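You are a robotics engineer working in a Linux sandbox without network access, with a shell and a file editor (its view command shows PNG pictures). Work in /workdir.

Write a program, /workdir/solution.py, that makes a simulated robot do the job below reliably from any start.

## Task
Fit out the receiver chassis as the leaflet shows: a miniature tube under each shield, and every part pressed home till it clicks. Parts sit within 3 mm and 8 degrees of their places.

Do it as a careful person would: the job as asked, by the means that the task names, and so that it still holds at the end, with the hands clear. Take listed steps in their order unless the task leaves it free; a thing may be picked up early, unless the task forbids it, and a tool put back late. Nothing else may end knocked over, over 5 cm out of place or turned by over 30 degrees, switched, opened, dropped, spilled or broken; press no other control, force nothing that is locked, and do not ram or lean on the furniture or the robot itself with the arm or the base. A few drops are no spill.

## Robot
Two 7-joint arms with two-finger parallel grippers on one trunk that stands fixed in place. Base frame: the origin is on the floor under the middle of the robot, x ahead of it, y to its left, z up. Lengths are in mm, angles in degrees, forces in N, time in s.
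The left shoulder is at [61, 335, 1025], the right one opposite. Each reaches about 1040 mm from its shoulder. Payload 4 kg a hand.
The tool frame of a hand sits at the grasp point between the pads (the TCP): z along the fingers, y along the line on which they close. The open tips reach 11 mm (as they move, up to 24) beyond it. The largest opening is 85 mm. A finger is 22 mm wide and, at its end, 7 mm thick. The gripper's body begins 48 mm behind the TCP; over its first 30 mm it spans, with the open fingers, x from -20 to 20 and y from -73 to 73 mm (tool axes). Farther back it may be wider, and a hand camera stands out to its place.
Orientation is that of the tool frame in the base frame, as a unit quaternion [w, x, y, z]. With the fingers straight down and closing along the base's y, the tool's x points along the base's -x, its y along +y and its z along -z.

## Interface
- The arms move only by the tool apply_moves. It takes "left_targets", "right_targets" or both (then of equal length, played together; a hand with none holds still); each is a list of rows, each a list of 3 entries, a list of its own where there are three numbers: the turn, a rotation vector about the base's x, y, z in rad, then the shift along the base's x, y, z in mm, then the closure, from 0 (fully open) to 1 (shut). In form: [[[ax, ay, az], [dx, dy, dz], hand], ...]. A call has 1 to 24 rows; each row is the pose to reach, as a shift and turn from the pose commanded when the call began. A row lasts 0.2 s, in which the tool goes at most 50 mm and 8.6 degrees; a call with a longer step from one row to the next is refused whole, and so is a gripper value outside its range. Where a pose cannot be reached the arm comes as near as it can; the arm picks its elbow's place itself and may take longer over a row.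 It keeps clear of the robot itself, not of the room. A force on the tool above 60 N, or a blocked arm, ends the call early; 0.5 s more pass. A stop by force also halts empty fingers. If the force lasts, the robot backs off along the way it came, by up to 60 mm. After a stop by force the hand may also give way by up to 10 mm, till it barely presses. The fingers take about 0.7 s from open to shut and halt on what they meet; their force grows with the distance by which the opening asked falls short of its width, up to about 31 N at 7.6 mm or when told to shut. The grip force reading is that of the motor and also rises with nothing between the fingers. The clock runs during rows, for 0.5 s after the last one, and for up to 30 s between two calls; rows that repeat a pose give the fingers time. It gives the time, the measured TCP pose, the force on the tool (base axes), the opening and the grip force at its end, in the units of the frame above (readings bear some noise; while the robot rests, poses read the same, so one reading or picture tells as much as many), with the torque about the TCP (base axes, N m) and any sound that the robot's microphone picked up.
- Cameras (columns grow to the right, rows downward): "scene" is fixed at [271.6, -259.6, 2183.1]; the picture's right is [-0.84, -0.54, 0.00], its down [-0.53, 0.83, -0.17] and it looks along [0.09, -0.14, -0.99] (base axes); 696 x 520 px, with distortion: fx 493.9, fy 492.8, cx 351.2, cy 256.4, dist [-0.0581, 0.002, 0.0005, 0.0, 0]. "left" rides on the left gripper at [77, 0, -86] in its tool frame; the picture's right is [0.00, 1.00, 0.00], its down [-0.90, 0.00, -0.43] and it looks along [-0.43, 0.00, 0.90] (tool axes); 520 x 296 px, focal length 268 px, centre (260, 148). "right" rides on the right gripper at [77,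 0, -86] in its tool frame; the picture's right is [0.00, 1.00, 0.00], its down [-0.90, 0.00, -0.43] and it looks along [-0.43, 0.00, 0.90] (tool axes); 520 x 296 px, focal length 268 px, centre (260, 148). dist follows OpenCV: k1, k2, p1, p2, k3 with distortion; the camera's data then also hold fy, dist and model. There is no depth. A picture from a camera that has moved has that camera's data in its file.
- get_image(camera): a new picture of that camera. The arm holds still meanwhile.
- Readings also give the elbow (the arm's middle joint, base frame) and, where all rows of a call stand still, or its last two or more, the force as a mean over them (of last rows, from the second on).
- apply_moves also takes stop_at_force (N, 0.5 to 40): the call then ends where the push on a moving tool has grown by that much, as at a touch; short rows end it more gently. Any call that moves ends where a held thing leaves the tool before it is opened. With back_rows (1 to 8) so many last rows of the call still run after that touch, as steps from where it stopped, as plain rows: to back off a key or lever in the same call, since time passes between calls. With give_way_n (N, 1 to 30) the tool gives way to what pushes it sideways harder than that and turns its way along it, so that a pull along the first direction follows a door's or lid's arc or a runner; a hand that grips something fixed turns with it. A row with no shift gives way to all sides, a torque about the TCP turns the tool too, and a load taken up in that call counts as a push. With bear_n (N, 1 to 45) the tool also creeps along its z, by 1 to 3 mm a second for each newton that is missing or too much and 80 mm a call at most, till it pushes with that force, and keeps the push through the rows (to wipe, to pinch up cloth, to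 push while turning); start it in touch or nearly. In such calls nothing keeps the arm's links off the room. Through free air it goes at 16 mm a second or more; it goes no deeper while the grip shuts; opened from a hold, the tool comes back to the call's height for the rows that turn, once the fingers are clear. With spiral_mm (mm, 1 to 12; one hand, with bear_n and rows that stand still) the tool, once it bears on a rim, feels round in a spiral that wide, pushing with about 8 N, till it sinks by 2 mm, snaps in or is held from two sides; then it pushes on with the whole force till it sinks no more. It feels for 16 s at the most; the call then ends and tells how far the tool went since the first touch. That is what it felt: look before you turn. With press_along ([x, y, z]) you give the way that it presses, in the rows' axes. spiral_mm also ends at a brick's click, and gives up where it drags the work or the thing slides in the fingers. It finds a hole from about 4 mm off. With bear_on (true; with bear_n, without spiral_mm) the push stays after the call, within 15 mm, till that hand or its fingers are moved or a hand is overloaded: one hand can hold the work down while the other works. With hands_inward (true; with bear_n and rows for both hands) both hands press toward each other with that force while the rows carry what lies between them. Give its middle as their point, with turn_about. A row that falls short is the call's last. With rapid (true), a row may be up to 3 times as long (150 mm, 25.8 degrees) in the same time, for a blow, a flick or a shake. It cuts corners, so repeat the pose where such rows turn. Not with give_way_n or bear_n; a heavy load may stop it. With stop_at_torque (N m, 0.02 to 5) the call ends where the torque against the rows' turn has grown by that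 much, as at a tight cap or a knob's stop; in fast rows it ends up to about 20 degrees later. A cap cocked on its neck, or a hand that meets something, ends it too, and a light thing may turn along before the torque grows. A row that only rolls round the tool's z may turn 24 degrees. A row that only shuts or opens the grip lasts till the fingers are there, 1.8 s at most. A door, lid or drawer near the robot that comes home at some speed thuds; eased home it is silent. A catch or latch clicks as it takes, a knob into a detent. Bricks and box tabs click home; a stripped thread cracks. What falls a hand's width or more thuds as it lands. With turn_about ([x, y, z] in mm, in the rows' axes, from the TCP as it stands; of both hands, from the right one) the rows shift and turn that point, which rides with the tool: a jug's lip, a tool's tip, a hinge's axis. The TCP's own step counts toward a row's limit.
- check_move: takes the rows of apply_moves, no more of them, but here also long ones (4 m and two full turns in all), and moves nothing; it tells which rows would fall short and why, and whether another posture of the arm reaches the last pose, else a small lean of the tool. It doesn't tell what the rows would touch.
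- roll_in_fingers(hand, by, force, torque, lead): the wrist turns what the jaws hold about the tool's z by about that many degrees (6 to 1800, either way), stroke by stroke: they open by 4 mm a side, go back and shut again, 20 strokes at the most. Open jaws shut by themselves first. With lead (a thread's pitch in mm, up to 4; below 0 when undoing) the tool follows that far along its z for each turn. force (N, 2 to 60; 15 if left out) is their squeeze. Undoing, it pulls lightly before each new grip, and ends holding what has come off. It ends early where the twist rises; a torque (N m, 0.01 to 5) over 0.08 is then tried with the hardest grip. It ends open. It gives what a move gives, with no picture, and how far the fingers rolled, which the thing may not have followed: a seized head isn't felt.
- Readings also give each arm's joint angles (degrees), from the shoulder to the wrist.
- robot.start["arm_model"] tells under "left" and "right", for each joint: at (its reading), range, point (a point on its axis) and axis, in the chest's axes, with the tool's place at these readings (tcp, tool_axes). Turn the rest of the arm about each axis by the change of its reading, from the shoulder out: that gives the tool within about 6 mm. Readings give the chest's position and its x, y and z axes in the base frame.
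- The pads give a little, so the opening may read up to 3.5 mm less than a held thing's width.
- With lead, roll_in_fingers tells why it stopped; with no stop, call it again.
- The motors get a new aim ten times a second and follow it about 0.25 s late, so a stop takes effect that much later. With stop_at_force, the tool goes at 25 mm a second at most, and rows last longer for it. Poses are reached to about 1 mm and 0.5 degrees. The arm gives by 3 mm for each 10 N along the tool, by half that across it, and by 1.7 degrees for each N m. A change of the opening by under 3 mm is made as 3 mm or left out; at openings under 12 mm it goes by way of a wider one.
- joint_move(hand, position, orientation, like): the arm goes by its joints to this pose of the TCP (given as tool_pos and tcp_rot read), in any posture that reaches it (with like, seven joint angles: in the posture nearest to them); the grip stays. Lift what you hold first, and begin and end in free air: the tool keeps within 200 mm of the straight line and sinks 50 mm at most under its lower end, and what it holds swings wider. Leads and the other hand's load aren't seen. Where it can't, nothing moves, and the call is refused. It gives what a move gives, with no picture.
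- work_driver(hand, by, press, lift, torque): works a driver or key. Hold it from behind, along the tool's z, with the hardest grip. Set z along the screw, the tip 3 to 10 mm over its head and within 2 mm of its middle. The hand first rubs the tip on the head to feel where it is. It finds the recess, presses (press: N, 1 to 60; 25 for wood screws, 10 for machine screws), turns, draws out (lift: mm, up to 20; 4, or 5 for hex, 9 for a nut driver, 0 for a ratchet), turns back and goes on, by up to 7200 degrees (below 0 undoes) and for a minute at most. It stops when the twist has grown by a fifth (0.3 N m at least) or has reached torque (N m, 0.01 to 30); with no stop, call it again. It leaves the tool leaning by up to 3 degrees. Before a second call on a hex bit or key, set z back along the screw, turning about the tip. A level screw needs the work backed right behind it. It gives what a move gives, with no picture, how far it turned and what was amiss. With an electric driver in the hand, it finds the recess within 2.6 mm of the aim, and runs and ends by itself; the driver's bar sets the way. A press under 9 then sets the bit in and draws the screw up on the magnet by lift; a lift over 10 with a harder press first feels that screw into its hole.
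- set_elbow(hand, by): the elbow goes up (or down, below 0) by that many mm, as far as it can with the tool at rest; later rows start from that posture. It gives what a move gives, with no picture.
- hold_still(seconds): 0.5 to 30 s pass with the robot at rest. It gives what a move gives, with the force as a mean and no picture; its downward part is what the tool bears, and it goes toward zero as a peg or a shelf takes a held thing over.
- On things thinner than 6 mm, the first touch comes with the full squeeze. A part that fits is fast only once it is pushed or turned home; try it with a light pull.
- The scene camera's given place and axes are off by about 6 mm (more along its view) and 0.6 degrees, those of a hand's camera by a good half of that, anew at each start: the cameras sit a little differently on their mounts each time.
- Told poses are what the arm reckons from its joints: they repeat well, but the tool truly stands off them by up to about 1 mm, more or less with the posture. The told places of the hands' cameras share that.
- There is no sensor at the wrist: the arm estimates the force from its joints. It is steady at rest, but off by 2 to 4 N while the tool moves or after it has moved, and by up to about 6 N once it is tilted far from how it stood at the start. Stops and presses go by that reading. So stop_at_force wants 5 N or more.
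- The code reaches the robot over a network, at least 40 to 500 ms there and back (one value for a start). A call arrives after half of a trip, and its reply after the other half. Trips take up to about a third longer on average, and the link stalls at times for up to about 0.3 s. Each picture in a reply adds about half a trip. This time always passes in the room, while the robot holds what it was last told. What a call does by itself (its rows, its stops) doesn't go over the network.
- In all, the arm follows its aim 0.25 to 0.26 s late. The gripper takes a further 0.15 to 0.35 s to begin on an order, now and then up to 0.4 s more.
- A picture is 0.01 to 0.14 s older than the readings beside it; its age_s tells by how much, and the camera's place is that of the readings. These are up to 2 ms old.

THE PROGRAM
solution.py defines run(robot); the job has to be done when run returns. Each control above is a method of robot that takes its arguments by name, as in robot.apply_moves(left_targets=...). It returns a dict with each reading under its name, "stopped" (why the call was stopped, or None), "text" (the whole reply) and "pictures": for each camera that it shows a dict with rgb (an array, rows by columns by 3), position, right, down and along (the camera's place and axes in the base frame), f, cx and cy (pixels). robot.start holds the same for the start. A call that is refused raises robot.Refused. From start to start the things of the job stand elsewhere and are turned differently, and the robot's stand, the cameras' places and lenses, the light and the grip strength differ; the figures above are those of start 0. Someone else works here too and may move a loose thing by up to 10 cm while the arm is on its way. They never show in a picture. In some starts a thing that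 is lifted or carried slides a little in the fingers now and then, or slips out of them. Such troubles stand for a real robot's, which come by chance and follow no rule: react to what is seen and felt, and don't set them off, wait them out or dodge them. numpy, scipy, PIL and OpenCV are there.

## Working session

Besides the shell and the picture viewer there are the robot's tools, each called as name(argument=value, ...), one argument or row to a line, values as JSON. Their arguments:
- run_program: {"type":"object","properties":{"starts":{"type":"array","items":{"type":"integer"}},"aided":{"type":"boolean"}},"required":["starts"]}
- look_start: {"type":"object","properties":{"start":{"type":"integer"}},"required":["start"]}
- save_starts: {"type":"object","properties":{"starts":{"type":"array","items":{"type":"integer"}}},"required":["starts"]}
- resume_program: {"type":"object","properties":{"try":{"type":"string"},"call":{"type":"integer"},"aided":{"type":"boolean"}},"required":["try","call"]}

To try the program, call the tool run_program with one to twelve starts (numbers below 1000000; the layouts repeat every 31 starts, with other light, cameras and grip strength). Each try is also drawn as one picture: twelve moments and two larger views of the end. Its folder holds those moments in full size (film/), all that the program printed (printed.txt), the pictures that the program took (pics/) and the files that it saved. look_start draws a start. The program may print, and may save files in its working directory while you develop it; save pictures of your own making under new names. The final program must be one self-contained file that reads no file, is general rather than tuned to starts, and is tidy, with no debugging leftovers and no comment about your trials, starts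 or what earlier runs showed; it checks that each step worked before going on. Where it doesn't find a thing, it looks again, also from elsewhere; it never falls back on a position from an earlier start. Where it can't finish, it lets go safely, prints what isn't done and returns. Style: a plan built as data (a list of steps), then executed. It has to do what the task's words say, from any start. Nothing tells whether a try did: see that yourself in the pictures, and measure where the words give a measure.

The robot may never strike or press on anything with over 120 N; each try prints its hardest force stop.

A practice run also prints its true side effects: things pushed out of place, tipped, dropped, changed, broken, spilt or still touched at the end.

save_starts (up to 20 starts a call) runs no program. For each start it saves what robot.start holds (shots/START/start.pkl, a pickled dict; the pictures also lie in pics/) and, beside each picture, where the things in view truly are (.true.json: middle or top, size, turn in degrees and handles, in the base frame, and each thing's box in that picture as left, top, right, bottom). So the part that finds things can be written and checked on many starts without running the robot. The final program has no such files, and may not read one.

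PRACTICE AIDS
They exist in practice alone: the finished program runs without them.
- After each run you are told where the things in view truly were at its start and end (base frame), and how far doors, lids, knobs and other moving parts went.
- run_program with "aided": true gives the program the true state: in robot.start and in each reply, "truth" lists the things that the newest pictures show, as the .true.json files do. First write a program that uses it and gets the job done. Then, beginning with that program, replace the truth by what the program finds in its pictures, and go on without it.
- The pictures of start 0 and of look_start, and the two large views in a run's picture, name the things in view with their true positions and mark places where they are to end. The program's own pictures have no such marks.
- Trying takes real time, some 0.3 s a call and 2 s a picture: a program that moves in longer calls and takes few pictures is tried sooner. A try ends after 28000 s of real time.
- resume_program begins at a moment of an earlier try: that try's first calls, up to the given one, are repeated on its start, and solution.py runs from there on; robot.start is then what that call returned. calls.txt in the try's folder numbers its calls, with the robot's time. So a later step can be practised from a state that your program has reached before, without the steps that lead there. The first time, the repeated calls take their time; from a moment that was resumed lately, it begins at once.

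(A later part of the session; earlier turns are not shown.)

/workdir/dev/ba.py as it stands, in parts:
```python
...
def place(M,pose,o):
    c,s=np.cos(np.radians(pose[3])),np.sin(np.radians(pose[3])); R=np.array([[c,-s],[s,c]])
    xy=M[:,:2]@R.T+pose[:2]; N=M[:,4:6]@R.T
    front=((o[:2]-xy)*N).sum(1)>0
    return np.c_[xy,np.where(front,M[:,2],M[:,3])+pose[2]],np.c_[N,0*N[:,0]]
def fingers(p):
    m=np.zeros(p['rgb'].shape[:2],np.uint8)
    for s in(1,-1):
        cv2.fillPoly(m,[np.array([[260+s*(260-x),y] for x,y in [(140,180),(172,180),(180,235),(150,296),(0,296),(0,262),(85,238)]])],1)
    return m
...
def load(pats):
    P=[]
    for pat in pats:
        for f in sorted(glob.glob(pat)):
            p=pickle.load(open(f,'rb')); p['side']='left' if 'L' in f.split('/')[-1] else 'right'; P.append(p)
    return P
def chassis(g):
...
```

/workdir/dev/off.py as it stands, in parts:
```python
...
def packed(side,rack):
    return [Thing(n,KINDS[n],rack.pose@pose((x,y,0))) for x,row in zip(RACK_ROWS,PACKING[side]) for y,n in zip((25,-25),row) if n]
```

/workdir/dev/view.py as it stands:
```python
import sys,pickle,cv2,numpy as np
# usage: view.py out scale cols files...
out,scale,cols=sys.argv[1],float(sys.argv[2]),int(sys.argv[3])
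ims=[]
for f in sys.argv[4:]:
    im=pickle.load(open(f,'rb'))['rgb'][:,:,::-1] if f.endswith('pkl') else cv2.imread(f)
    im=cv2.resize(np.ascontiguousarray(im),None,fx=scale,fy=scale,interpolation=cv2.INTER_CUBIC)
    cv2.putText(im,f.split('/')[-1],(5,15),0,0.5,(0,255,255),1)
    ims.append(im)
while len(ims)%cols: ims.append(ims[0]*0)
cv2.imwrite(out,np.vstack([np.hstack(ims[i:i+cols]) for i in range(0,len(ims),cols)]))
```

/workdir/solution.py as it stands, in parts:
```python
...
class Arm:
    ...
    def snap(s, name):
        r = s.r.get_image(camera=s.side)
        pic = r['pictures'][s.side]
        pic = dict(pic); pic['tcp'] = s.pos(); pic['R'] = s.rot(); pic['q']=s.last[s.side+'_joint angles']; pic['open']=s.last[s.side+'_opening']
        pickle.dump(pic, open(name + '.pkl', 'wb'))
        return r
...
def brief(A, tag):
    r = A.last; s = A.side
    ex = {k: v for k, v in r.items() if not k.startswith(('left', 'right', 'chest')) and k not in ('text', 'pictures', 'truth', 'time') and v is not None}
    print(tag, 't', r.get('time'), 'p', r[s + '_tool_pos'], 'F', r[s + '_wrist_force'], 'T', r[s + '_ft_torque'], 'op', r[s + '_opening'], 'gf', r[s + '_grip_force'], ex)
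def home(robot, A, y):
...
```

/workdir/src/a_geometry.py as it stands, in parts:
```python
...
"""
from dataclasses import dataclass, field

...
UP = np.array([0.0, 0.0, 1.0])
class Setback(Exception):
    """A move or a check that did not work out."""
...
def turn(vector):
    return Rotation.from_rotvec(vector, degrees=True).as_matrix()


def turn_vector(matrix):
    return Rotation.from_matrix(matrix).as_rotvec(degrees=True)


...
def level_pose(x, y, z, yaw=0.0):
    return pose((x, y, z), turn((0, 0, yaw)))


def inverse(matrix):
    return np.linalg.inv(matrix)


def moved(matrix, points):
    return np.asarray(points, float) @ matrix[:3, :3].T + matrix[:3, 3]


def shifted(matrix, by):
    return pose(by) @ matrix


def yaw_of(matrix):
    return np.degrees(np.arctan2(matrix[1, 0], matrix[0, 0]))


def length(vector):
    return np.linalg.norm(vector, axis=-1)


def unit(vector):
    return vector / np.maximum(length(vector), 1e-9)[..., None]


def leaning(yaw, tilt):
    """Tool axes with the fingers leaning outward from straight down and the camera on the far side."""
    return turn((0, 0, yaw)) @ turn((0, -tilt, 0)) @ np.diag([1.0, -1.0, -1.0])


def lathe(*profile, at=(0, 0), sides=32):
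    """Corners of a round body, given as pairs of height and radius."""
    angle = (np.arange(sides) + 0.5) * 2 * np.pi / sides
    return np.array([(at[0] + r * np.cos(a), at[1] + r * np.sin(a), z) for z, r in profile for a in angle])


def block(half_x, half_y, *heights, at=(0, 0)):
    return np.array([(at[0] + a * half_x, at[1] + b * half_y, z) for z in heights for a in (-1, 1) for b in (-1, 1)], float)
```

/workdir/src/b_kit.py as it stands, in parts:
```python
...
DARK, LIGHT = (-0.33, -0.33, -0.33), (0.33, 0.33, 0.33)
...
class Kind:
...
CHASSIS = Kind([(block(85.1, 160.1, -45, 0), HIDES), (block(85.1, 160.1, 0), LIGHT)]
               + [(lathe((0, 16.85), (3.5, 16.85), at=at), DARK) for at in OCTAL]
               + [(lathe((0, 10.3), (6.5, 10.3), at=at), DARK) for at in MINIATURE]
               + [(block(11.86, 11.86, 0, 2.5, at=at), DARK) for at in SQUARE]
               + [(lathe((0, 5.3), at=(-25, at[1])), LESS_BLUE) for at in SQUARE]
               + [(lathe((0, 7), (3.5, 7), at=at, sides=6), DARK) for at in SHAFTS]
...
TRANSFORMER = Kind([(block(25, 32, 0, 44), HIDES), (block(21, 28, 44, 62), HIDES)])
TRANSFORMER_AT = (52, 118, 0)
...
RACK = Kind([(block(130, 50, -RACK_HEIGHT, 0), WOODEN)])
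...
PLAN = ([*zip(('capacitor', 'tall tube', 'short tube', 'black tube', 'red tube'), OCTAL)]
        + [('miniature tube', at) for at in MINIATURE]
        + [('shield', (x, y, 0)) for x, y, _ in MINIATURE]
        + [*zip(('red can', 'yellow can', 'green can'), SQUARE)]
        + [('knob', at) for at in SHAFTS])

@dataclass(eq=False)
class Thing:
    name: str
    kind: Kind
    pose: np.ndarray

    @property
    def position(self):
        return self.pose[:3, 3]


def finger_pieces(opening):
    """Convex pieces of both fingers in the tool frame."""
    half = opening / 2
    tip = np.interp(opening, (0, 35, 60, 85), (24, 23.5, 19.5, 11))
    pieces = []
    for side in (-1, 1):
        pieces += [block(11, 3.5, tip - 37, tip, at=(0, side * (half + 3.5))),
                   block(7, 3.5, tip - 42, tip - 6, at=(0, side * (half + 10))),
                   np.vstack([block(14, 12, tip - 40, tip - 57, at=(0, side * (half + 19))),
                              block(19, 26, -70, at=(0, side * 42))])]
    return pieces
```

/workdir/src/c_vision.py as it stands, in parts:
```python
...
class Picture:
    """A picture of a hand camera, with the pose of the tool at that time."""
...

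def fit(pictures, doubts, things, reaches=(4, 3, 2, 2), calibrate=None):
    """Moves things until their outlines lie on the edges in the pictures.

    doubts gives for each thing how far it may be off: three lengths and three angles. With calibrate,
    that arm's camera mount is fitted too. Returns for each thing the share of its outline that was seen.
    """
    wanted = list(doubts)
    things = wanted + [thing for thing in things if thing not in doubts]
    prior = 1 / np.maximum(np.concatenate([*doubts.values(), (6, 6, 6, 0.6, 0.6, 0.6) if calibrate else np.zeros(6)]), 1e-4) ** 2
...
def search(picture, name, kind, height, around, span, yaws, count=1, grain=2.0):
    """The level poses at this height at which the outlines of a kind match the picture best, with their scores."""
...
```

```bash
cd /workdir; python3 - <<'EOF'
s=open('src/b_kit.py').read()
a=s.index('@dataclass(eq=False)'); b=s.index('def finger_pieces')
s=s[:a]+'''class Thing:
    """Something that stands free, or rides on a rack, on the chassis or in a hand."""

    def __init__(self, name, kind, place, on=None):
        self.name, self.kind, self.place, self.on = name, kind, place, on

    @property
    def pose(self):
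        return self.place if self.on is None else self.on.pose @ self.place

    @pose.setter
    def pose(self, matrix):
        self.place = matrix if self.on is None else inverse(self.on.pose) @ matrix

    @property
    def position(self):
        return self.pose[:3, 3]

    def attach(self, to):
        matrix = self.pose
        self.on = to
        self.pose = matrix


def open_pads(opening):
    """The dark pads of the wide open fingers, in the tool frame."""
    rounded = ((10.7, -25.8), (10.7, 7.2), (9.5, 10), (6.7, 11.2))
    return Kind([(np.vstack([block(x, 0.8, z, at=(0, side * (opening / 2 + 0.85))) for x, z in rounded]), DARK)
                 for side in (-1, 1)])


def finger_tip(opening):
    return np.interp(opening, (0, 35, 60, 85), (24, 23, 19.5, 11.2))


'''+s[b:].replace("    half = opening / 2\n    tip = np.interp(opening, (0, 35, 60, 85), (24, 23.5, 19.5, 11))\n","    half, tip = opening / 2, finger_tip(opening)\n")
open('src/b_kit.py','w').write(s)
EOF
sed -i 's/from dataclasses import dataclass, field/from dataclasses import dataclass/' src/a_geometry.py
cat > src/d_arm.py <<'EOF'
# ---------------------------------------------------------------- the arms

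class Arm:
    REST_JOINTS = [0, 18, 0, 100, 0, 36, 0]

    def __init__(self, robot, side):
        self.robot, self.side, self.reply = robot, side, robot.start
        self.sign = 1 if side == 'left' else -1
        self.shoulder = np.array([61.0, 335 * self.sign, 1025])
        self.rest = pose((500, 430 * self.sign, 1050), leaning(0, 25))
        self.bias = np.zeros(3)
        self.closure = float(np.clip(1 - self.opening / 85, 0, 1))
        self.load = None
        self.clicked = False
        camera = robot.start['pictures'][side]
        axes = Rotation.from_matrix(np.c_[camera['right'], camera['down'], camera['along']]).as_matrix()
        self.mount = inverse(self.pose) @ pose(camera['position'], axes)

    def reading(self, name):
        return np.array(self.reply[f'{self.side}_{name}'], float)

    @property
    def pose(self):
        return pose(self.position, Rotation.from_quat(np.roll(self.reading('tcp_rot'), -1)).as_matrix())

    @property
    def position(self):
        return self.reading('tool_pos') + self.bias

    @property
    def opening(self):
        return float(self.reading('opening'))

    @property
    def force(self):
        return self.reading('wrist_force')

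    def send(self, rows, **options):
        """Plays rows of turn and shift; returns why they were stopped, or None."""
        rows = [[np.radians(spin).tolist(), np.asarray(shift, float).tolist(), self.closure] for spin, shift in rows]
        self.reply = self.robot.apply_moves(**{f'{self.side}_targets': rows}, **options)
        self.clicked |= 'snap' in str(self.reply.get('heard'))
        return self.reply['stopped']

    def follow(self, *targets, pace=40.0, **options):
        """Goes through the poses in straight lines, at most pace mm a row; returns why it was stopped, or None."""
        start, path = self.pose, []
        for a, b in zip((start, *targets), targets):
            spin, shift = turn_vector(b[:3, :3] @ a[:3, :3].T), b[:3, 3] - a[:3, 3]
            n = int(np.ceil(max(length(shift) / pace, length(spin) / 7, 1e-6)))
            path += [pose(a[:3, 3] + shift * k / n, turn(spin * k / n) @ a[:3, :3]) for k in range(1, n + 1)]
        while path:
            rows, path = path[:24], path[24:]
            stopped = self.send([(turn_vector(row[:3, :3] @ start[:3, :3].T), row[:3, 3] - start[:3, 3]) for row in rows], **options)
            if stopped:
                return stopped
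            start = rows[-1]
        return None

    def move(self, *targets, **options):
        stopped = self.follow(*targets, **options)
        if stopped:
            raise Setback(f'the {self.side} arm stopped: {stopped}')
        if length(self.position - targets[-1][:3, 3]) > 6:
            raise Setback(f'the {self.side} arm fell short')

    def nudge(self, shift, rows=1, **options):
        """Shifts the commanded pose, whatever the tool is bearing on."""
        return self.send([((0, 0, 0), np.asarray(shift) * k / rows) for k in range(1, rows + 1)], **options)

    def set_opening(self, opening):
        """Takes effect with the next move."""
        self.closure = float(np.clip(1 - opening / 85, 0, 1))

    def grip(self, opening):
        self.set_opening(opening)
        self.nudge((0, 0, 0))

    def straighten(self):
        """Goes to the resting pose with the elbow up and the wrist in the middle of its range."""
        orientation = np.roll(Rotation.from_matrix(self.rest[:3, :3]).as_quat(), 1).tolist()
        self.reply = self.robot.joint_move(hand=self.side, position=self.rest[:3, 3].tolist(), orientation=orientation,
                                           like=self.REST_JOINTS)

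    def viewing(self, point, distance, yaw, tilt):
        """The pose from which the camera looks straight at a point."""
        rotation = leaning(yaw, tilt)
        return pose(point - rotation @ moved(self.mount, (0, 0, distance)), rotation)

    def look(self):
        return Picture(self.robot.get_image(camera=self.side)['pictures'][self.side], self)

    def strain(self, tool):
        """How awkward a pose is, from the stretch of the arm and the bend of the wrist; inf if out of reach."""
        upper_arm, forearm, hand = 420.8, 314.5, 309.5
        to_wrist = tool[:3, 3] - hand * tool[:3, 2] - self.shoulder
        stretch = length(to_wrist)
        if not 290 < stretch < 722:
            return np.inf
        line = to_wrist / stretch
        along = (upper_arm ** 2 - forearm ** 2 + stretch ** 2) / (2 * stretch)
        elbow = along * line + np.sqrt(upper_arm ** 2 - along ** 2) * unit(UP - line[2] * line)
        bend = np.degrees(np.arccos(unit(to_wrist - elbow) @ tool[:3, 2]))
        return (max(stretch - 660, 0) / 25) ** 2 + (max(22 - bend, 0) / 8) ** 2


EOF
cat > src/e_room.py <<'EOF'
# ---------------------------------------------------------------- keeping clear

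def box_points(x, y, z, spacing):
    axes = [np.linspace(low, high, int(np.ceil((high - low) / spacing)) + 1) for low, high in (x, y, z)]
    return np.stack(np.meshgrid(*axes), -1).reshape(-1, 3)


def hand_points(opening):
    """Points all over the gripper and its camera, in the tool frame."""
    half, tip = opening / 2, finger_tip(opening)
    finger = np.vstack([box_points((-11, 11), (half, half + 7), (tip - 37, tip - 3), 7),
                        box_points((-8, 8), (half, half + 7), (tip, tip), 7),
                        box_points((-7, 7), (half + 13.5, half + 13.5), (tip - 42, tip - 7), 7),
                        *(box_points((-14, 14), (y - 6, y + 6), (z + 5, z + 5), 7)
                          for y, z in np.linspace((half + 25.5, tip - 51), (63, -75), 5)),
                        box_points((-19, 19), (half, half + 14), (tip - 44, tip - 44), 10)])
    return np.vstack([finger, finger * (1, -1, 1), box_points((-20, 20), (-42, 42), (-90, -48), 14),
                      box_points((-56, 88), (-25, 25), (-100, -78), 18), box_points((-56, 45), (-45, 45), (-200, -110), 23)])


class Relief:
    """The height of everything on the table, as a map that tells how near points come to it."""
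    CORNER, SIZE, GAPS = np.array([400, -750]), (600, 1200), (0, 1, 2, 3, 4, 5, 6, 8, 12)

    def __init__(self, things, table):
        heights = np.full(self.SIZE, table, np.float32)
        slabs = []
        for thing in things:
            for points, _ in thing.kind.shape:
                points = moved(thing.pose, points)
                levels = np.unique(np.round(points[:, 2] / 2) * 2)
                for low, high in zip(levels, [*levels[1:], levels[-1]]):
                    slabs.append((high, points[points[:, 2] >= low - 1, :2]))
        for top, corners in sorted(slabs, key=lambda slab: slab[0]):
            corners = np.round((corners - self.CORNER)[:, ::-1] * 8).astype(np.int32)
            if top > table:
                cv2.fillConvexPoly(heights, cv2.convexHull(corners), float(top), shift=3)
        self.maps = np.array([cv2.dilate(heights, cv2.getStructuringElement(cv2.MORPH_ELLIPSE, (2 * gap + 1,) * 2)) + gap
                              for gap in self.GAPS])

    def depths(self, points):
        """For each of GAPS, how far the points have to rise to keep that gap."""
        x, y = np.clip(np.round(points[:, :2] - self.CORNER).astype(int), 0, np.array(self.SIZE) - 1).T
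        return (self.maps[:, x, y] - points[:, 2]).max(1)

    def gap(self, points):
        kept = np.count_nonzero(self.depths(points) <= 0)
        return self.GAPS[kept - 1] if kept else -1

    def route(self, start, end, points):
        """Poses that lead up from start, across above everything, and down to end."""
        spin = turn_vector(end[:3, :3] @ start[:3, :3].T)
        height = max(start[2, 3], end[2, 3])
        for share in np.linspace(0, 1, int(length(end[:2, 3] - start[:2, 3]) / 10 + length(spin) / 5) + 2):
            xy = start[:2, 3] + share * (end[:2, 3] - start[:2, 3])
            between = pose((*xy, height), turn(spin * share) @ start[:3, :3])
            height += max(self.depths(moved(between, points))[-1] + 8, 0)
        return [shifted(start, UP * (height - start[2, 3])), shifted(end, UP * (height - end[2, 3])), end]


@dataclass
class Grasp:
    arm: Arm
    hold: np.ndarray        # the tool's pose in the frame of the part
    opening: float          # of the fingers, on their way to the part and away from it
    cost: float


def plan_grasp(arms, part, goal, relief):
    """The arm and the hold with the most room and the easiest reach, both where the part is and where it goes."""
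    kind, grasps = part.kind, []
    opening = kind.width + 7
    points = hand_points(opening)
    low = kind.grips[0] < 20
    for yaw in (0,) if kind.square else range(-60, 61, 10):
        for tilt in range(5, 46, 5):
            for height in kind.grips:
                rotation = leaning(yaw, tilt)
                hold = pose(UP * height - rotation[:, 2] * (18 if low else 15), rotation)
                tools = part.pose @ hold, goal @ hold
                strains = [sum(arm.strain(tool) + arm.strain(shifted(tool, UP * 90)) for tool in tools) / 2 for arm in arms]
                if min(strains) < np.inf:
                    gaps = [relief.gap(moved(tool, points)) for tool in tools]
                    cost = sum(max(6 - gap, 0) ** 2 / 2 for gap in gaps) + (tilt / 25) ** 2 + (yaw / 50) ** 2
                    grasps += [Grasp(arm, hold, opening, cost + strain) for arm, strain in zip(arms, strains)
                               if min(gaps) >= 0 and strain < np.inf]
    if not grasps:
        raise Setback(f'no room to take the {part.name}')
    return min(grasps, key=lambda grasp: grasp.cost)


EOF
cat > dev/t9.py <<'EOF'
exec(open('/workdir/dev/off.py').read())
class Rb: start=pickle.load(open('shots/0/start.pkl','rb'))
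arms=[Arm(Rb,'left'),Arm(Rb,'right')]
F=pickle.load(open('dev/fit009.pk','rb'))
for d in F:
    ch=Thing('chassis',CHASSIS,level_pose(660,-165,788)); rr=Thing('rack',RACK,F[d][3]); rl=Thing('rack',RACK,F[d][4]); rr.place[2,3]=rl.place[2,3]=755
    parts=packed('left',rl)+packed('right',rr); things=[ch,rr,rl,Thing('transformer',TRANSFORMER,pose(TRANSFORMER_AT),ch)]+parts
    t0=time.time(); out=[]
    for name,at in PLAN:
        goal=ch.pose@pose(at); part=min([p for p in parts if p.name==name],key=lambda p:length(p.position-goal[:3,3])); parts.remove(part)
        rel=Relief([t for t in things if t is not part and length(t.position[:2]-goal[:2,3])>3 or t is ch],743)
        g=plan_grasp(arms,part,goal,rel); z=g.hold[:3,2]; pts=hand_points(g.opening)
        out.append('%s%d/%d g%d,%d c%.0f'%(g.arm.side[0],round(np.degrees(np.arctan2(z[1],z[0]))),round(np.degrees(np.arccos(-z[2]))),rel.gap(moved(part.pose@g.hold,pts)),rel.gap(moved(goal@g.hold,pts)),g.cost))
        part.pose=goal
    print(d[-2:],round(time.time()-t0,1),' | '.join(out))
EOF
python3 dev/t9.py
```

```text
32 1.9 r40/20 g6,6 c2 | r50/35 g8,6 c3 | r50/30 g6,6 c3 | r40/25 g8,6 c2 | r30/20 g6,6 c1 | l0/15 g6,12 c0 | l-20/20 g8,12 c1 | r0/5 g8,12 c0 | r0/5 g8,12 c0 | l0/15 g12,12 c0 | l-20/20 g12,12 c1 | r0/5 g12,12 c0 | r0/5 g12,12 c0 | r0/10 g8,2 c8 | l0/30 g12,2 c10 | r0/10 g12,2 c8 | r0/5 g5,8 c1 | r0/5 g5,8 c1 | r30/5 g5,8 c2
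33 1.9 r40/15 g6,6 c1 | r50/40 g8,6 c4 | r50/25 g6,6 c3 | r40/30 g6,6 c2 | r30/25 g8,6 c1 | l0/15 g6,12 c0 | r0/15 g8,12 c0 | r0/5 g8,12 c0 | r0/5 g6,12 c0 | r0/10 g12,12 c0 | r10/20 g12,12 c1 | r0/5 g12,12 c0 | r0/5 g12,12 c0 | r0/5 g8,2 c8 | l0/30 g12,2 c10 | r0/5 g12,2 c8 | r0/5 g5,8 c1 | r0/5 g5,8 c1 | r0/5 g5,8 c1
34 1.9 r-40/15 g8,6 c2 | r50/35 g8,6 c3 | r40/35 g6,3 c9 | r40/30 g6,6 c2 | r30/20 g8,6 c1 | l0/15 g6,12 c0 | r0/15 g8,12 c0 | r0/5 g8,12 c0 | r0/5 g8,12 c0 | r0/10 g12,12 c0 | r10/20 g12,12 c1 | r0/5 g12,12 c0 | r0/5 g12,12 c0 | r0/5 g8,2 c8 | r0/30 g12,2 c10 | r0/10 g12,2 c8 | r0/5 g5,8 c1 | r0/5 g5,8 c1 | r0/5 g5,8 c1
35 2.0 r-40/15 g8,6 c2 | r50/35 g8,6 c3 | r40/35 g6,3 c8 | r40/25 g8,6 c3 | r50/25 g6,8 c2 | l0/15 g8,12 c0 | r0/20 g8,12 c1 | r0/5 g8,12 c0 | r0/5 g8,12 c0 | r10/10 g12,12 c0 | l-20/20 g12,12 c1 | r0/5 g12,12 c0 | r0/5 g12,12 c0 | r0/10 g8,2 c8 | l0/30 g12,2 c10 | r0/10 g12,2 c8 | r0/5 g5,8 c1 | r10/5 g5,8 c1 | r0/5 g5,8 c1
36 1.9 r40/25 g6,6 c2 | r50/35 g8,6 c3 | r50/30 g6,6 c5 | r40/25 g8,6 c3 | r50/25 g6,8 c2 | l0/15 g6,12 c0 | r10/10 g6,12 c0 | r0/5 g8,12 c0 | r0/5 g8,12 c0 | r0/10 g12,12 c0 | r10/20 g12,12 c1 | r0/5 g12,12 c0 | r0/5 g12,12 c0 | r0/10 g8,2 c8 | r0/30 g12,2 c10 | r0/10 g12,2 c8 | r0/5 g5,8 c1 | r0/5 g5,8 c1 | r0/5 g5,8 c1
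37 1.9 r40/25 g6,6 c2 | r50/40 g8,6 c4 | r50/35 g6,6 c4 | r40/35 g6,6 c3 | r30/25 g8,6 c1 | l0/15 g6,12 c0 | r0/15 g8,12 c0 | r0/5 g8,12 c0 | r0/5 g8,12 c0 | r0/10 g12,12 c0 | r10/20 g12,12 c1 | r0/5 g12,12 c0 | r0/5 g12,12 c0 | r0/10 g8,2 c8 | l0/30 g12,2 c10 | r0/10 g12,2 c8 | r0/5 g5,8 c1 | r0/5 g5,8 c1 | r0/5 g5,8 c1
38 1.9 r-40/15 g8,6 c2 | r50/30 g8,6 c3 | r50/30 g6,6 c6 | r40/25 g8,6 c2 | r30/20 g8,6 c1 | l0/15 g6,12 c0 | r0/20 g8,12 c1 | r0/5 g8,12 c0 | r0/5 g8,12 c0 | r0/10 g12,12 c0 | r20/20 g12,12 c1 | r0/5 g12,12 c0 | r0/5 g12,12 c0 | r0/5 g8,2 c8 | l0/30 g12,2 c10 | r0/10 g12,2 c8 | r0/5 g5,8 c1 | r0/5 g5,8 c1 | r10/5 g5,8 c1
39 1.9 r40/15 g6,6 c1 | r50/45 g8,6 c5 | r50/25 g6,6 c3 | r40/40 g6,6 c3 | r30/30 g8,6 c2 | l0/15 g6,12 c0 | r0/20 g6,12 c1 | r0/5 g8,12 c0 | r0/5 g8,12 c0 | l0/15 g12,12 c0 | l-20/20 g12,12 c1 | r0/5 g12,12 c0 | r0/5 g12,12 c0 | r0/5 g8,2 c8 | l0/30 g12,2 c10 | r0/5 g12,2 c8 | r10/5 g5,8 c1 | r0/5 g5,8 c1 | r20/5 g5,8 c2
40 1.9 r40/15 g6,6 c1 | r50/45 g6,6 c4 | r50/20 g8,6 c2 | r50/35 g6,8 c4 | r30/25 g8,6 c2 | l0/15 g6,12 c0 | l-20/20 g8,12 c1 | r0/5 g6,12 c0 | r0/5 g8,12 c0 | l0/15 g12,12 c0 | l-20/20 g12,12 c1 | r0/5 g12,12 c0 | r0/5 g12,12 c0 | r0/5 g6,2 c8 | l0/30 g12,2 c10 | r0/5 g12,2 c8 | r0/5 g5,8 c1 | r0/5 g5,8 c1 | r20/5 g5,8 c2
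41 1.9 r-40/15 g8,6 c2 | r50/40 g8,6 c4 | r50/30 g6,6 c6 | r40/35 g6,6 c3 | r30/25 g8,6 c2 | l0/15 g6,12 c0 | r0/20 g6,12 c1 | r0/5 g8,12 c0 | r0/5 g8,12 c0 | l0/15 g12,12 c0 | l-20/20 g12,12 c1 | r0/5 g12,12 c0 | r0/5 g12,12 c0 | r0/5 g8,2 c8 | l0/30 g12,2 c10 | r0/10 g12,2 c8 | r0/5 g5,8 c1 | r0/5 g5,8 c1 | r20/5 g5,8 c2
42 2.0 r40/15 g6,6 c1 | r50/40 g8,6 c4 | r50/20 g6,6 c2 | r40/35 g6,6 c3 | r30/25 g8,6 c1 | l0/15 g6,12 c0 | r20/15 g6,12 c1 | r0/5 g8,12 c0 | r0/5 g8,12 c0 | l0/15 g12,12 c0 | l-20/20 g12,12 c1 | r0/5 g12,12 c0 | r0/5 g12,12 c0 | r0/5 g8,2 c8 | l0/30 g12,2 c10 | r0/5 g12,2 c8 | r0/5 g5,8 c1 | r0/5 g5,8 c1 | r20/5 g5,8 c2
43 2.1 r40/20 g6,6 c2 | r50/35 g8,6 c3 | r50/30 g6,6 c4 | r40/25 g8,6 c3 | r30/20 g8,6 c1 | l0/15 g6,12 c0 | r10/10 g6,12 c0 | r0/5 g8,12 c0 | r0/5 g8,12 c0 | r0/10 g12,12 c0 | r10/20 g12,12 c1 | r0/5 g12,12 c0 | r0/5 g12,12 c0 | r0/5 g8,2 c8 | r0/30 g12,2 c10 | r0/10 g12,2 c8 | r0/5 g5,8 c1 | r0/5 g5,8 c1 | r0/5 g5,8 c1
```

```bash
cd /workdir; cat > src/f_job.py <<'EOF'
# ---------------------------------------------------------------- the job

class Bench:
    """What is known of the work on the table, and the moves that get the job done."""

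    def __init__(self, robot):
        self.arms = [Arm(robot, 'right'), Arm(robot, 'left')]
        self.active = None
        self.chassis = None
        self.things = []
        self.loose = []

    @property
    def table(self):
        return self.chassis.position[2] - CHASSIS_HEIGHT

    def relief(self, without=()):
        return Relief([thing for thing in self.things if thing not in without], self.table)

    # ------------------------------------------------------------ finding the work

    def survey(self):
        """Finds the chassis and the racks, and calibrates each hand's camera on the way."""
        for arm in self.arms:
            arm.set_opening(85)
            arm.move(pose((480, np.clip(arm.position[1], -450, 450), max(arm.position[2], 1050)), arm.pose[:3, :3]))
            arm.straighten()
        for arm in self.arms:
            self.use(arm)
            if self.chassis is None:
                self.chassis = self.find(arm, 'chassis', CHASSIS, np.array([660, -160, 788]), 400)
                self.things = [self.chassis, Thing('transformer', TRANSFORMER, pose(TRANSFORMER_AT), self.chassis)]
            self.calibrate(arm)
            rack = self.find(arm, 'rack', RACK, moved(self.chassis.pose, (10, 260 * arm.sign, RACK_HEIGHT - CHASSIS_HEIGHT)), 310)
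            parts = [Thing(name, KINDS[name], pose((x, y, 0)), rack)
                     for x, row in zip(RACK_ROWS, PACKING[arm.side]) for y, name in zip((25, -25), row) if name]
            self.things += [rack, *parts]
            self.loose += parts

    def find(self, arm, name, kind, near, distance):
        """Looks for the chassis or a rack, from further places if the first look doesn't show it."""
        for offset in ((0, 0, 0), (0, -120, 0), (0, 120, 0), (60, 0, 0), (-80, 0, 0)):
            arm.move(arm.viewing(near + offset, distance, 0, 25))
            picture = arm.look()
            for height in (near[2], near[2] - 15, near[2] + 15):
                score, thing = search(picture, name, kind, height, near + offset, 140, np.arange(-44, 45, 2))[0]
                seen, = fit([picture], {thing: (10, 10, 10, 0, 0, 5)}, self.things, (6, 4, 3, 2))
                note('find', name, score, seen, thing.position, yaw_of(thing.pose))  #D
                if score > 0.4 and seen > 0.5:
                    return thing
        raise Setback(f'the {name} is nowhere to be seen')

    def calibrate(self, arm):
        """Fits the camera's mount to views of the chassis from several sides, then to the open fingers."""
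        first = arm is self.arms[0]
        views = (((0, 0), 40, 25), ((0, 0), 10, 8), ((0, 0), 0, 42), ((0, -100), -35, 25)) if first else (
            ((10, 150), 15, 25), ((10, 100), -20, 42), ((0, 40), -55, 25), ((0, 100), -25, 10))
        pictures = []
        for at, yaw, tilt in views:
            arm.move(arm.viewing(moved(self.chassis.pose, (*at, 0)), 270, yaw, tilt))
            pictures.append(arm.look())
        known, free = self.chassis.position.copy(), {self.chassis: (10, 10, 10, 0, 0, 3)}
        seen, = fit(pictures, free, self.things, (14, 10, 6, 4, 3, 2, 2), calibrate=arm)
        if seen < 0.6:
            raise Setback(f'the {arm.side} camera does not show the chassis clearly')
        pads = Thing('pads', open_pads(arm.opening), arm.pose)
        blend = copy(pictures[-1])
        blend.rgb, blend.load = np.mean([picture.rgb for picture in pictures], axis=0), pads
        shown, = fit([blend], {pads: (3, 3, 3, 0, 0, 0)}, [], (7, 5, 3, 2, 2))
        note('calibrate', seen, shown, inverse(arm.pose) @ pads.pose[:, 3])  #D
        if shown > 0.6:
            arm.mount = inverse(pads.pose) @ arm.pose @ arm.mount
        fit(pictures, free, self.things)
        if not first:
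            arm.bias = known - self.chassis.position
            self.chassis.pose = shifted(self.chassis.pose, arm.bias)
        note('chassis', self.chassis.position, yaw_of(self.chassis.pose), arm.bias)  #D

    # ------------------------------------------------------------ moving about

    def use(self, arm):
        """Sends the other arm to rest, and sets this one's posture right if it has drifted."""
        if self.active not in (None, arm):
            self.park(self.active)
        self.active = arm

    def park(self, arm):
        arm.move(shifted(arm.pose, UP * max(960 - arm.position[2], 0)), arm.rest)
        arm.straighten()

    def travel(self, arm, to):
        points = hand_points(arm.opening)
        if arm.load:
            kind = arm.load.kind
            points = np.vstack([points, moved(arm.load.place, lathe((-kind.plug, kind.width / 2), (0, kind.width / 2 + 3), sides=12))])
        arm.move(*self.relief([arm.load]).route(arm.pose, to, points))

    # ------------------------------------------------------------ one part

    def mount(self, name, at):
        goal = Thing(name, KINDS[name], pose(at), self.chassis)
        part = min((part for part in self.loose if part.name == name), key=lambda part: length(part.position - goal.position))
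        grasp = self.take(part, goal)
        self.put(grasp.arm, part, goal)
        self.let_go(grasp.arm, grasp.opening)
        part.on, part.place = self.chassis, goal.place
        self.loose.remove(part)

    def take(self, part, goal):
        relief = self.relief([part])
        grasp = plan_grasp(self.arms, part, goal.pose, relief)
        arm, kind = grasp.arm, part.kind
        self.use(arm)
        arm.set_opening(grasp.opening + 20)
        top = max(points[:, 2].max() for points, _ in kind.shape)
        self.travel(arm, shifted(part.pose @ grasp.hold, UP * (top - kind.grips[0] + 50)))
        picture = arm.look()
        before = part.position.copy()  #D
        rack_seen, = fit([picture], {part.on: (2, 2, 1, 0, 0, 0.5)}, self.things, (6, 4, 3, 2))
        middle = part.position.copy()  #D
        seen, = fit([picture], {part: (2, 2, 0, 0, 0, 0)}, self.things, (4, 3, 2))
        note('take', part.name, arm.side, rack_seen, middle - before, seen, part.position - middle, arm.reading('joint angles'))  #D
        keep(self, picture, 'look', part)  #D
        if seen < 0.35:
            raise Setback(f'the {part.name} is not where it was')
        tool = part.pose @ grasp.hold
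        arm.set_opening(grasp.opening)
        arm.move(shifted(tool, UP * (top - kind.grips[0] + 16)), pace=20)
        arm.move(tool, pace=5, stop_at_force=8)
        arm.grip(0)
        note('  gripped', arm.position - tool[:3, 3], arm.opening, arm.reading('grip_force'), arm.force)  #D
        if abs(arm.opening - kind.width) > 2.5:
            raise Setback(f'the fingers did not close on the {part.name}')
        part.attach(arm)
        part.place[1, 3] = 0
        arm.load = part
        keep(self, arm.look(), 'grip', part)  #D
        arm.move(shifted(arm.pose, UP * (kind.plug + 6)), pace=6)
        return grasp

    def put(self, arm, part, goal):
        kind = part.kind

        def above(height):
            return shifted(goal.pose @ inverse(part.place), UP * height)

        self.travel(arm, above(kind.travel + 18))
        picture = arm.look()
        before = goal.position.copy()  #D
        seen, = fit([picture], {self.chassis: (2, 2, 2, 0, 0, 0.3)}, self.things, (6, 4, 3, 2))
        note('  hover', seen, goal.position - before, arm.opening, arm.reading('joint angles'))  #D
        keep(self, picture, 'hover', part)  #D
        if seen < 0.5:
            raise Setback('the chassis is not where it was')
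        arm.move(above(kind.travel + 8), pace=5)
        arm.move(above(kind.travel + 3), pace=3)
        free, arm.clicked = arm.force, False
        note('  aimed', part.position - goal.position, free)  #D
        stopped = arm.follow(above(-1), pace=2 if kind.travel < 20 else 4, stop_at_force=6)
        note('  in', stopped, part.position - goal.position, arm.force - free, arm.clicked)  #D
        if part.position[2] - goal.position[2] > 4.5:
            raise Setback(f'the {part.name} does not go in')
        self.press(arm, free)
        note('  home', part.position - goal.position, arm.force - free, arm.clicked)  #D
        if not arm.clicked:
            raise Setback(f'the {part.name} did not click')

    def press(self, arm, free):
        """Pushes down until it clicks, against the arm's tendency to spring outward, then eases off."""
        start, pushed = arm.position, np.zeros(3)
        outward = unit((start - arm.shoulder) * (1, 1, 0))
        for _ in range(10):
            load = arm.force - free
            if arm.clicked or load[2] > 34:
                break
            shift = 4 * (-UP - 0.33 * outward) + (0.5 * (start - arm.position) + 0.15 * load) * (1, 1, 0)
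            pushed += shift
            stopped = arm.nudge(shift, rows=2)
            note('    press', stopped, arm.position - start, arm.force - free, arm.clicked, arm.opening)  #D
            if stopped:
                return
        arm.nudge(arm.position - start - pushed + UP, rows=3)

    def let_go(self, arm, opening):
        arm.load.attach(None)
        arm.load = None
        arm.grip(opening)
        arm.move(shifted(arm.pose, UP * 35), pace=12)


def run(robot):
    bench = Bench(robot)
    done = 0
    try:
        bench.survey()
        for name, at in PLAN:
            bench.mount(name, at)
            done += 1
    except Setback as setback:
        print('Not done:', setback, done)
        note('FAIL', setback)  #D
        keep(bench, bench.active.look(), 'fail', None)  #D
        if bench.active.load:
            bench.let_go(bench.active, 50)
    bench.park(bench.active)
    print('done', done)  #D
EOF
sed -i 's/^from dataclasses import dataclass/from copy import copy\nfrom dataclasses import dataclass/' src/a_geometry.py
cat > dev/hook.py <<'EOF'


import pickle as _pk
_n = [0]
def note(*a):
    def f(x):
        if isinstance(x, np.ndarray): return '[' + ' '.join('%.1f' % v for v in x.ravel()) + ']'
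        if isinstance(x, (float, np.floating)): return '%.2f' % x
        return str(x)
    with open('log.txt', 'a') as o: o.write(' '.join(f(x) for x in a) + '\n')
def keep(bench, picture, tag, part):
    _n[0] += 1
    d = dict(rgb=np.uint8(picture.rgb), tool=picture.tool, opening=picture.opening, mount=picture.arm.mount, side=picture.arm.side,
             things=[(t.name, t.pose) for t in bench.things], part=bench.things.index(part) if part in bench.things else None,
             load=bench.things.index(picture.load) if picture.load in bench.things else None)
    name = 'k%03d_%s_%s' % (_n[0], tag, part.name.replace(' ', '') if part else '')
    _pk.dump(d, open(name + '.pkl', 'wb'))
_send = Arm.send
def _logged(self, rows, **o):
    r = _send(self, rows, **o)
    with open('calls.log', 'a') as f:
        f.write('%s t=%s n=%d %s p=%s op=%s gf=%s F=%s %s %s\n' % (self.side[0], self.reply['time'], len(rows), o, self.position.round(1), self.opening, self.reading('grip_force'), self.force, r, self.reply.get('heard')))
    if r or self.reply.get('heard') not in (None, 'snap'): note('      !!', self.reply['time'], r, self.reply.get('heard'))
    return r
Arm.send = _logged
EOF
cat > dev/build.sh <<'EOF'
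#!/bin/bash
cd /workdir
if [ "$1" = final ]; then cat src/[a-z]_*.py | grep -v '#D$' > solution.py; else cat src/[a-z]_*.py dev/hook.py $@ > solution.py; fi
python3 -m py_compile solution.py && wc -l solution.py
EOF
chmod +x dev/build.sh; dev/build.sh
```

```text
814 solution.py
```

run_program(
  starts=[32],
)

```text
start 32: the program ran to its end; ended at 83 s after 47 calls; force stops 0; side effects: none; picture: runs/010_start32/film.png
truly, at the start (base frame, mm): filter capacitor middle [785.0, -427.0, 784.0], turned -94.0 degrees; tall glass tube middle [785.0, 93.0, 793.0], turned -102.0 degrees; short glass tube middle [781.0, -477.0, 782.0], turned -94.0 degrees; black metal tube middle [774.0, 44.0, 776.0], turned -102.0 degrees; red metal tube middle [723.0, 55.0, 776.0], turned -102.0 degrees; miniature tube middle [632.0, 126.0, 775.0], turned -102.0 degrees; tube shield middle [621.0, 78.0, 783.0], turned -102.0 degrees; miniature tube middle [672.0, 66.0, 775.0], turned -102.0 degrees; tube shield middle [683.0, 115.0, 783.0], turned -102.0 degrees; miniature tube middle [626.0, -465.0, 775.0], turned -94.0 degrees; tube shield middle [629.0, -415.0, 783.0], turned -94.0 degrees; miniature tube middle [681.0, -419.0, 775.0], turned -94.0 degrees; tube shield middle [678.0, -469.0, 783.0], turned -94.0 degrees; red coil can middle [733.0, -423.0, 777.0], turned -94.0 degrees; yellow coil can middle [734.0, 104.0, 777.0], turned -102.0 degrees; green coil can middle [729.0, -473.0, 777.0], turned -94.0 degrees
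truly, at the end (base frame, mm): filter capacitor middle [712.0, -114.0, 829.0], turned -90.0 degrees; tall glass tube middle [785.0, 93.0, 793.0], turned -102.0 degrees; short glass tube middle [781.0, -477.0, 782.0], turned -94.0 degrees; black metal tube middle [774.0, 44.0, 776.0], turned -102.0 degrees; red metal tube middle [723.0, 55.0, 776.0], turned -102.0 degrees; miniature tube middle [632.0, 126.0, 775.0], turned -102.0 degrees; tube shield middle [621.0, 78.0, 783.0], turned -102.0 degrees; miniature tube middle [672.0, 66.0, 775.0], turned -102.0 degrees; tube shield middle [683.0, 115.0, 783.0], turned -102.0 degrees; miniature tube middle [626.0, -465.0, 775.0], turned -94.0 degrees; tube shield middle [629.0, -415.0, 783.0], turned -94.0 degrees; miniature tube middle [681.0, -419.0, 775.0], turned -94.0 degrees; tube shield middle [678.0, -469.0, 783.0], turned -94.0 degrees; red coil can middle [733.0, -423.0, 777.0], turned -94.0 degrees; yellow coil can middle [734.0, 104.0, 777.0], turned -102.0 degrees; green coil can middle [729.0, -473.0, 777.0], turned -94.0 degrees
Not done: the capacitor does not go in 0
done 0
```

```bash
cd /workdir; cat $(ls -d runs/* | tail -1)/log.txt | cut -c1-150
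```

```text
find chassis 0.76 0.96 [665.1 -170.8 791.0] -0.09
calibrate 0.98 0.89 [-0.4 -1.1 1.1 1.0]
chassis [660.4 -165.7 787.7] 0.11 [0.0 0.0 0.0]
find rack 0.64 0.90 [681.6 -442.5 757.5] -3.82
calibrate 0.99 0.83 [0.2 0.0 -0.7 1.0]
chassis [660.4 -165.7 787.7] -0.48 [1.2 0.2 -0.4]
find rack 0.71 0.90 [678.6 90.3 755.2] -12.91
take capacitor right 1.00 [-1.7 -3.1 -0.5] 0.92 [-0.0 0.0 -0.0] [4.1 54.5 14.9 51.5 1.0 59.1 -41.0]
  gripped [0.3 0.4 0.7] 34.80 [38.7] [-1.3 1.1 2.5]
  hover 0.99 [-0.4 0.4 0.7] 34.80 [34.2 53.3 18.5 54.7 3.7 64.4 -65.8]
  aimed [0.3 -0.1 15.5] [0.2 -0.1 1.7]
      !! 76.00 stopped in row 6 (right hand): the force on the tool changed by as much as was asked; the commanded pose now lies on the row's line, as
  in stopped in row 6 (right hand): the force on the tool changed by as much as was asked; the commanded pose now lies on the row's line, as far along
FAIL the capacitor does not go in
```

```bash
cd /workdir; d=$(ls -d runs/* | tail -1); tail -12 $d/calls.log | cut -c1-330; grep "^  in" $d/log.txt; python3 dev/view.py v/a.png 2 2 $d/k*.pkl; grep -n "hover\|k=" runs/006_start0/printed.txt | sed -n 23,200p | cut -c1-110
```

```text
r t=62.3 n=13 {} p=[ 783.6 -420.8  897.4] op=61.2 gf=0.1 F=[-0.1 -0.6  0.3] None None
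r t=63.6 n=2 {} p=[ 781.4 -424.7  861.9] op=41.2 gf=0.0 F=[-1.   0.5  0.9] None None
r t=65.7 n=7 {'stop_at_force': 8} p=[ 782.  -423.6  829.8] op=41.2 gf=0.0 F=[-1.7  0.8  3.3] None None
r t=67.0 n=1 {} p=[ 781.9 -423.6  829.8] op=34.8 gf=38.7 F=[-1.3  1.1  2.5] None None
r t=68.5 n=3 {} p=[ 782.3 -423.7  847.4] op=34.8 gf=39.3 F=[-1.9  0.2 -0.4] None None
r t=71.7 n=12 {} p=[ 708.7 -110.7  895.2] op=34.8 gf=39.1 F=[-0.7  0.3  2.2] None None
r t=73.0 n=2 {} p=[ 707.7 -110.8  884.1] op=34.8 gf=38.5 F=[-1.1 -0.8  2.1] None None
r t=74.1 n=2 {} p=[ 708.9 -111.   880.8] op=34.8 gf=38.3 F=[ 0.2 -0.1  1.7] None None
r t=76.0 n=9 {'stop_at_force': 6} p=[ 709.3 -111.   874.9] op=34.8 gf=38.8 F=[0.5 0.3 2.5] stopped in row 6 (right hand): the force on the tool changed by as much as was asked; the commanded pose now lies on the row's line, as far along as the tool got None
r t=77.7 n=1 {} p=[ 709.4 -111.   875.4] op=50.5 gf=0.1 F=[0.4 0.5 1.6] None None
r t=79.0 n=3 {} p=[ 709.1 -111.   910.5] op=50.5 gf=0.1 F=[-0.1  0.5  0.4] None None
r t=82.2 n=12 {} p=[ 499.5 -430.3 1050.1] op=50.5 gf=0.1 F=[-0.2  2.1  1.8] None None
  in stopped in row 6 (right hand): the force on the tool changed by as much as was asked; the commanded pose now lies on the row's line, as far along as the tool got [0.7 -0.1 9.6] [0.3 0.4 0.8] False
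43: hover t 95.8 p [650.9, -297.1, 844.6] F [-0.3, 1.3, -0.6] T [-0.14, -0.01, 0.16] op 17.8 gf 30.8 {}
45:  k=7 d=[-0.2  0.3  6.6] t 97.6 p [651.1, -297.4, 839.5] F [0.8, 1.1, 1.1] T [-0.11, 0.1, 0.12] op 17.8 gf 
46:  k=5 d=[0.1 0.4 4.3] t 98.4 p [651.4, -297.3, 837.2] F [0.3, 2.1, 0.1] T [-0.44, -0.14, 0.07] op 17.8 gf 3
47:  k=3 d=[-0.   0.3  3.4] t 99.2 p [651.3, -297.4, 836.3] F [0.4, 1.5, -0.4] T [-0.24, -0.16, 0.03] op 17.8 
48:  k=1 d=[0.3 0.3 2.1] t 100.0 p [651.6, -297.4, 835.0] F [-1.2, 0.2, 2.3] T [-0.07, -0.23, 0.23] op 17.8 gf
49:  k=-1 d=[0.1 0.3 2. ] t 100.9 p [651.4, -297.4, 834.9] F [-1.0, 0.6, 5.0] T [-0.07, -0.25, 0.25] op 17.8 g
50:  k=-3 d=[0.4 0.3 1.9] t 101.7 p [651.7, -297.4, 834.8] F [-3.0, 0.3, 8.3] T [-0.11, -0.17, 0.25] op 17.8 g
51:  k=-5 d=[0.6 0.4 1.9] t 102.5 p [651.9, -297.3, 834.8] F [-2.3, 1.4, 10.5] T [-0.09, -0.04, 0.23] op 17.8 
52:  k=-7 d=[0.7 0.4 1.8] t 103.3 p [652.0, -297.3, 834.7] F [-3.7, 0.9, 13.6] T [-0.06, 0.02, 0.24] op 17.8 g
53:  k=-9 d=[0.5 0.2 1. ] t 104.2 p [651.8, -297.5, 833.9] F [-5.3, 2.0, 17.6] T [-0.29, 0.15, 0.11] op 17.8 g
54:  k=-11 d=[0.4 0.2 1. ] t 105.0 p [651.7, -297.5, 833.9] F [-5.7, 1.9, 19.6] T [-0.28, 0.14, 0.14] op 17.8 
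62: hover t 122.0 p [651.7, -297.8, 899.9] F [-0.4, 1.8, -1.6] T [-0.29, -0.02, -0.02] op 25.5 gf 30.9 {}
64:  k=51 d=[ 0.4  0.5 51. ] t 124.2 p [651.7, -297.2, 890.4] F [-0.1, 2.0, -0.1] T [-0.23, -0.11, -0.04] op 2
65:  k=45 d=[ 0.4  0.2 45.3] t 125.6 p [651.7, -297.5, 884.7] F [-0.3, 1.3, -0.1] T [-0.01, -0.18, 0.04] op 25
66:  k=39 d=[ 0.6  0.5 39.4] t 126.8 p [651.9, -297.2, 878.8] F [-0.5, 1.9, 0.4] T [-0.24, -0.19, -0.12] op 25
67:  k=33 d=[ 0.1 -0.2 33.1] t 128.2 p [651.4, -297.9, 872.5] F [1.6, 0.8, 0.9] T [-0.07, 0.2, 0.05] op 25.5 g
68:  k=27 d=[-0.   0.1 27.3] t 129.4 p [651.3, -297.6, 866.7] F [1.1, 1.9, -0.5] T [-0.15, 0.07, 0.01] op 25.5
69:  k=21 d=[ 0.8  0.3 21.5] t 130.6 p [652.1, -297.4, 860.9] F [0.2, 1.5, -0.2] T [-0.19, 0.07, 0.21] op 25.5
70:  k=15 d=[ 0.2  1.  16.6] t 132.5 p [651.5, -296.7, 856.0] F [1.2, 1.0, -0.2] T [-0.11, 0.14, -0.03] op 25.
71:  k=9 d=[0.2 0.8 9.8] t 133.7 p [651.5, -296.9, 849.2] F [-0.5, 1.5, -0.2] T [-0.3, -0.2, 0.09] op 25.5 gf 
72:  k=7 d=[0.6 1.2 7.8] t 134.6 p [651.9, -296.5, 847.2] F [0.2, 1.2, 0.9] T [-0.21, 0.04, 0.2] op 25.5 gf 31
73:  k=5 d=[0.1 1.  5.6] t 135.3 p [651.4, -296.7, 845.0] F [-1.0, 1.0, -0.7] T [-0.21, -0.3, 0.07] op 25.5 gf
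74:  k=3 d=[0.3 0.9 3.7] t 136.2 p [651.6, -296.8, 843.1] F [-0.8, 2.0, -0.1] T [-0.19, -0.15, 0.02] op 25.5 g
75:  k=1 d=[0.6 0.8 1.9] t 137.1 p [651.9, -296.9, 841.3] F [0.9, 0.7, 0.1] T [-0.17, -0.05, -0.05] op 25.5 gf
76:  k=-1 d=[0.8 0.9 1. ] t 137.9 p [652.1, -296.8, 840.4] F [0.4, 1.7, 2.8] T [-0.2, 0.07, -0.09] op 25.5 gf 
77:  k=-3 d=[0.7 0.9 0.9] t 138.8 p [652.0, -296.8, 840.3] F [-0.1, 1.2, 4.6] T [-0.1, -0.04, 0.01] op 25.5 gf
78:  k=-5 d=[1.1 1.  0.9] t 139.6 p [652.4, -296.7, 840.3] F [-2.4, 0.6, 8.1] T [-0.09, -0.04, -0.05] op 25.5 
79:  k=-7 d=[1.2 0.9 0.8] t 140.4 p [652.5, -296.8, 840.2] F [-2.8, 0.9, 10.8] T [-0.09, -0.02, -0.05] op 25.5
80:  k=-9 d=[1.3 0.9 0.8] t 141.2 p [652.6, -296.8, 840.2] F [-3.0, 0.3, 13.4] T [-0.14, -0.02, -0.07] op 25.5
81:  k=-11 d=[1.6 0.8 0.7] t 142.0 p [652.9, -296.9, 840.1] F [-3.5, 0.7, 15.9] T [-0.25, -0.02, -0.06] op 25.
89: hover t 160.8 p [651.6, -77.6, 853.8] F [-0.5, 1.7, -1.6] T [-0.13, -0.2, -0.08] op 22.0 gf 30.9 {}
91:  k=8 d=[-0.  -0.2  8. ] t 162.6 p [651.4, -77.9, 847.9] F [1.0, 1.2, -0.3] T [-0.2, 0.08, -0.05] op 22.0 g
92:  k=6 d=[-0.  -0.2  6.2] t 163.4 p [651.4, -77.9, 846.1] F [-0.1, 1.6, 0.0] T [-0.28, -0.05, 0.1] op 22.0 g
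93:  k=4 d=[ 0.4 -0.2  4. ] t 164.2 p [651.8, -77.9, 843.9] F [0.8, 1.0, 0.0] T [-0.17, 0.0, 0.07] op 22.0 gf 
94:  k=2 d=[ 0.4 -0.4  2.3] t 165.0 p [651.8, -78.1, 842.2] F [1.0, 2.7, -0.5] T [-0.19, -0.15, 0.1] op 22.0 g
95:  k=0 d=[ 0.4 -0.1  1.4] t 165.8 p [651.8, -77.8, 841.3] F [-0.8, 2.2, 1.3] T [-0.23, -0.16, 0.07] op 22.0 
96:  k=-2 d=[ 0.5 -0.   1.3] t 166.6 p [651.9, -77.7, 841.2] F [-1.8, 1.9, 4.6] T [-0.28, -0.12, 0.06] op 22.0
97:  k=-4 d=[ 0.5 -0.   1.3] t 167.4 p [651.9, -77.7, 841.2] F [-1.1, 1.7, 7.0] T [-0.21, -0.06, 0.05] op 22.0
98:  k=-6 d=[0.6 0.1 1.2] t 168.2 p [652.0, -77.6, 841.1] F [-1.7, 1.3, 9.8] T [-0.2, -0.01, 0.06] op 22.0 gf 
99:  k=-8 d=[0.8 0.2 1.2] t 169.0 p [652.2, -77.5, 841.1] F [-2.6, 0.8, 12.5] T [-0.22, 0.03, 0.06] op 22.0 gf
100:  k=-10 d=[1.  0.4 1.3] t 169.9 p [652.4, -77.3, 841.2] F [-3.7, 0.2, 15.1] T [-0.22, 0.06, 0.05] op 22.0 
108: hover t 186.9 p [596.3, -253.4, 841.8] F [0.3, 0.6, -0.6] T [-0.16, 0.07, 0.07] op 24.1 gf 30.7 {}
110:  k=12 d=[ 0.6 -0.3 13.9] t 189.1 p [597.1, -254.0, 835.4] F [-0.8, -0.1, 3.3] T [-0.12, -0.03, -0.02] op 
111:  k=6 d=[ 0.9 -0.5 13.2] t 190.3 p [597.4, -254.2, 834.7] F [-3.5, -1.4, 13.0] T [-0.18, 0.02, -0.02] op 2
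112:  k=4 d=[ 1.4 -0.8 12.7] t 191.1 p [597.9, -254.5, 834.2] F [-3.6, -1.2, 13.6] T [-0.25, 0.07, -0.01] op 2
113:  k=2 d=[ 2.4 -1.2 11.9] t 191.9 p [598.9, -254.9, 833.4] F [-2.0, 0.1, 14.8] T [-0.32, 0.04, 0.05] op 24.
114:  k=0 d=[ 0.8 -1.3  1.5] t 192.7 p [597.3, -255.0, 823.0] F [-0.7, 0.2, 3.5] T [-0.26, -0.09, 0.09] op 24.
115:  k=-2 d=[ 0.8 -1.3  1.1] t 193.5 p [597.3, -255.0, 822.6] F [-1.4, 0.3, 7.1] T [-0.23, -0.11, 0.09] op 24
116:  k=-4 d=[ 0.8 -1.3  1.1] t 194.4 p [597.3, -255.0, 822.6] F [-2.0, 0.3, 8.9] T [-0.24, -0.07, 0.08] op 24
117:  k=-6 d=[ 0.7 -1.3  0.7] t 195.2 p [597.2, -255.0, 822.2] F [-3.6, 0.1, 12.3] T [-0.26, -0.09, 0.08] op 2
118:  k=-8 d=[ 0.7 -1.3  0.5] t 196.0 p [597.2, -255.0, 822.0] F [-4.9, -0.3, 15.4] T [-0.25, -0.07, 0.09] op 
119:  k=-10 d=[ 0.8 -1.6 -0.2] t 196.8 p [597.3, -255.3, 821.3] F [-4.6, -0.5, 17.2] T [-0.38, 0.08, 0.05] op 
```

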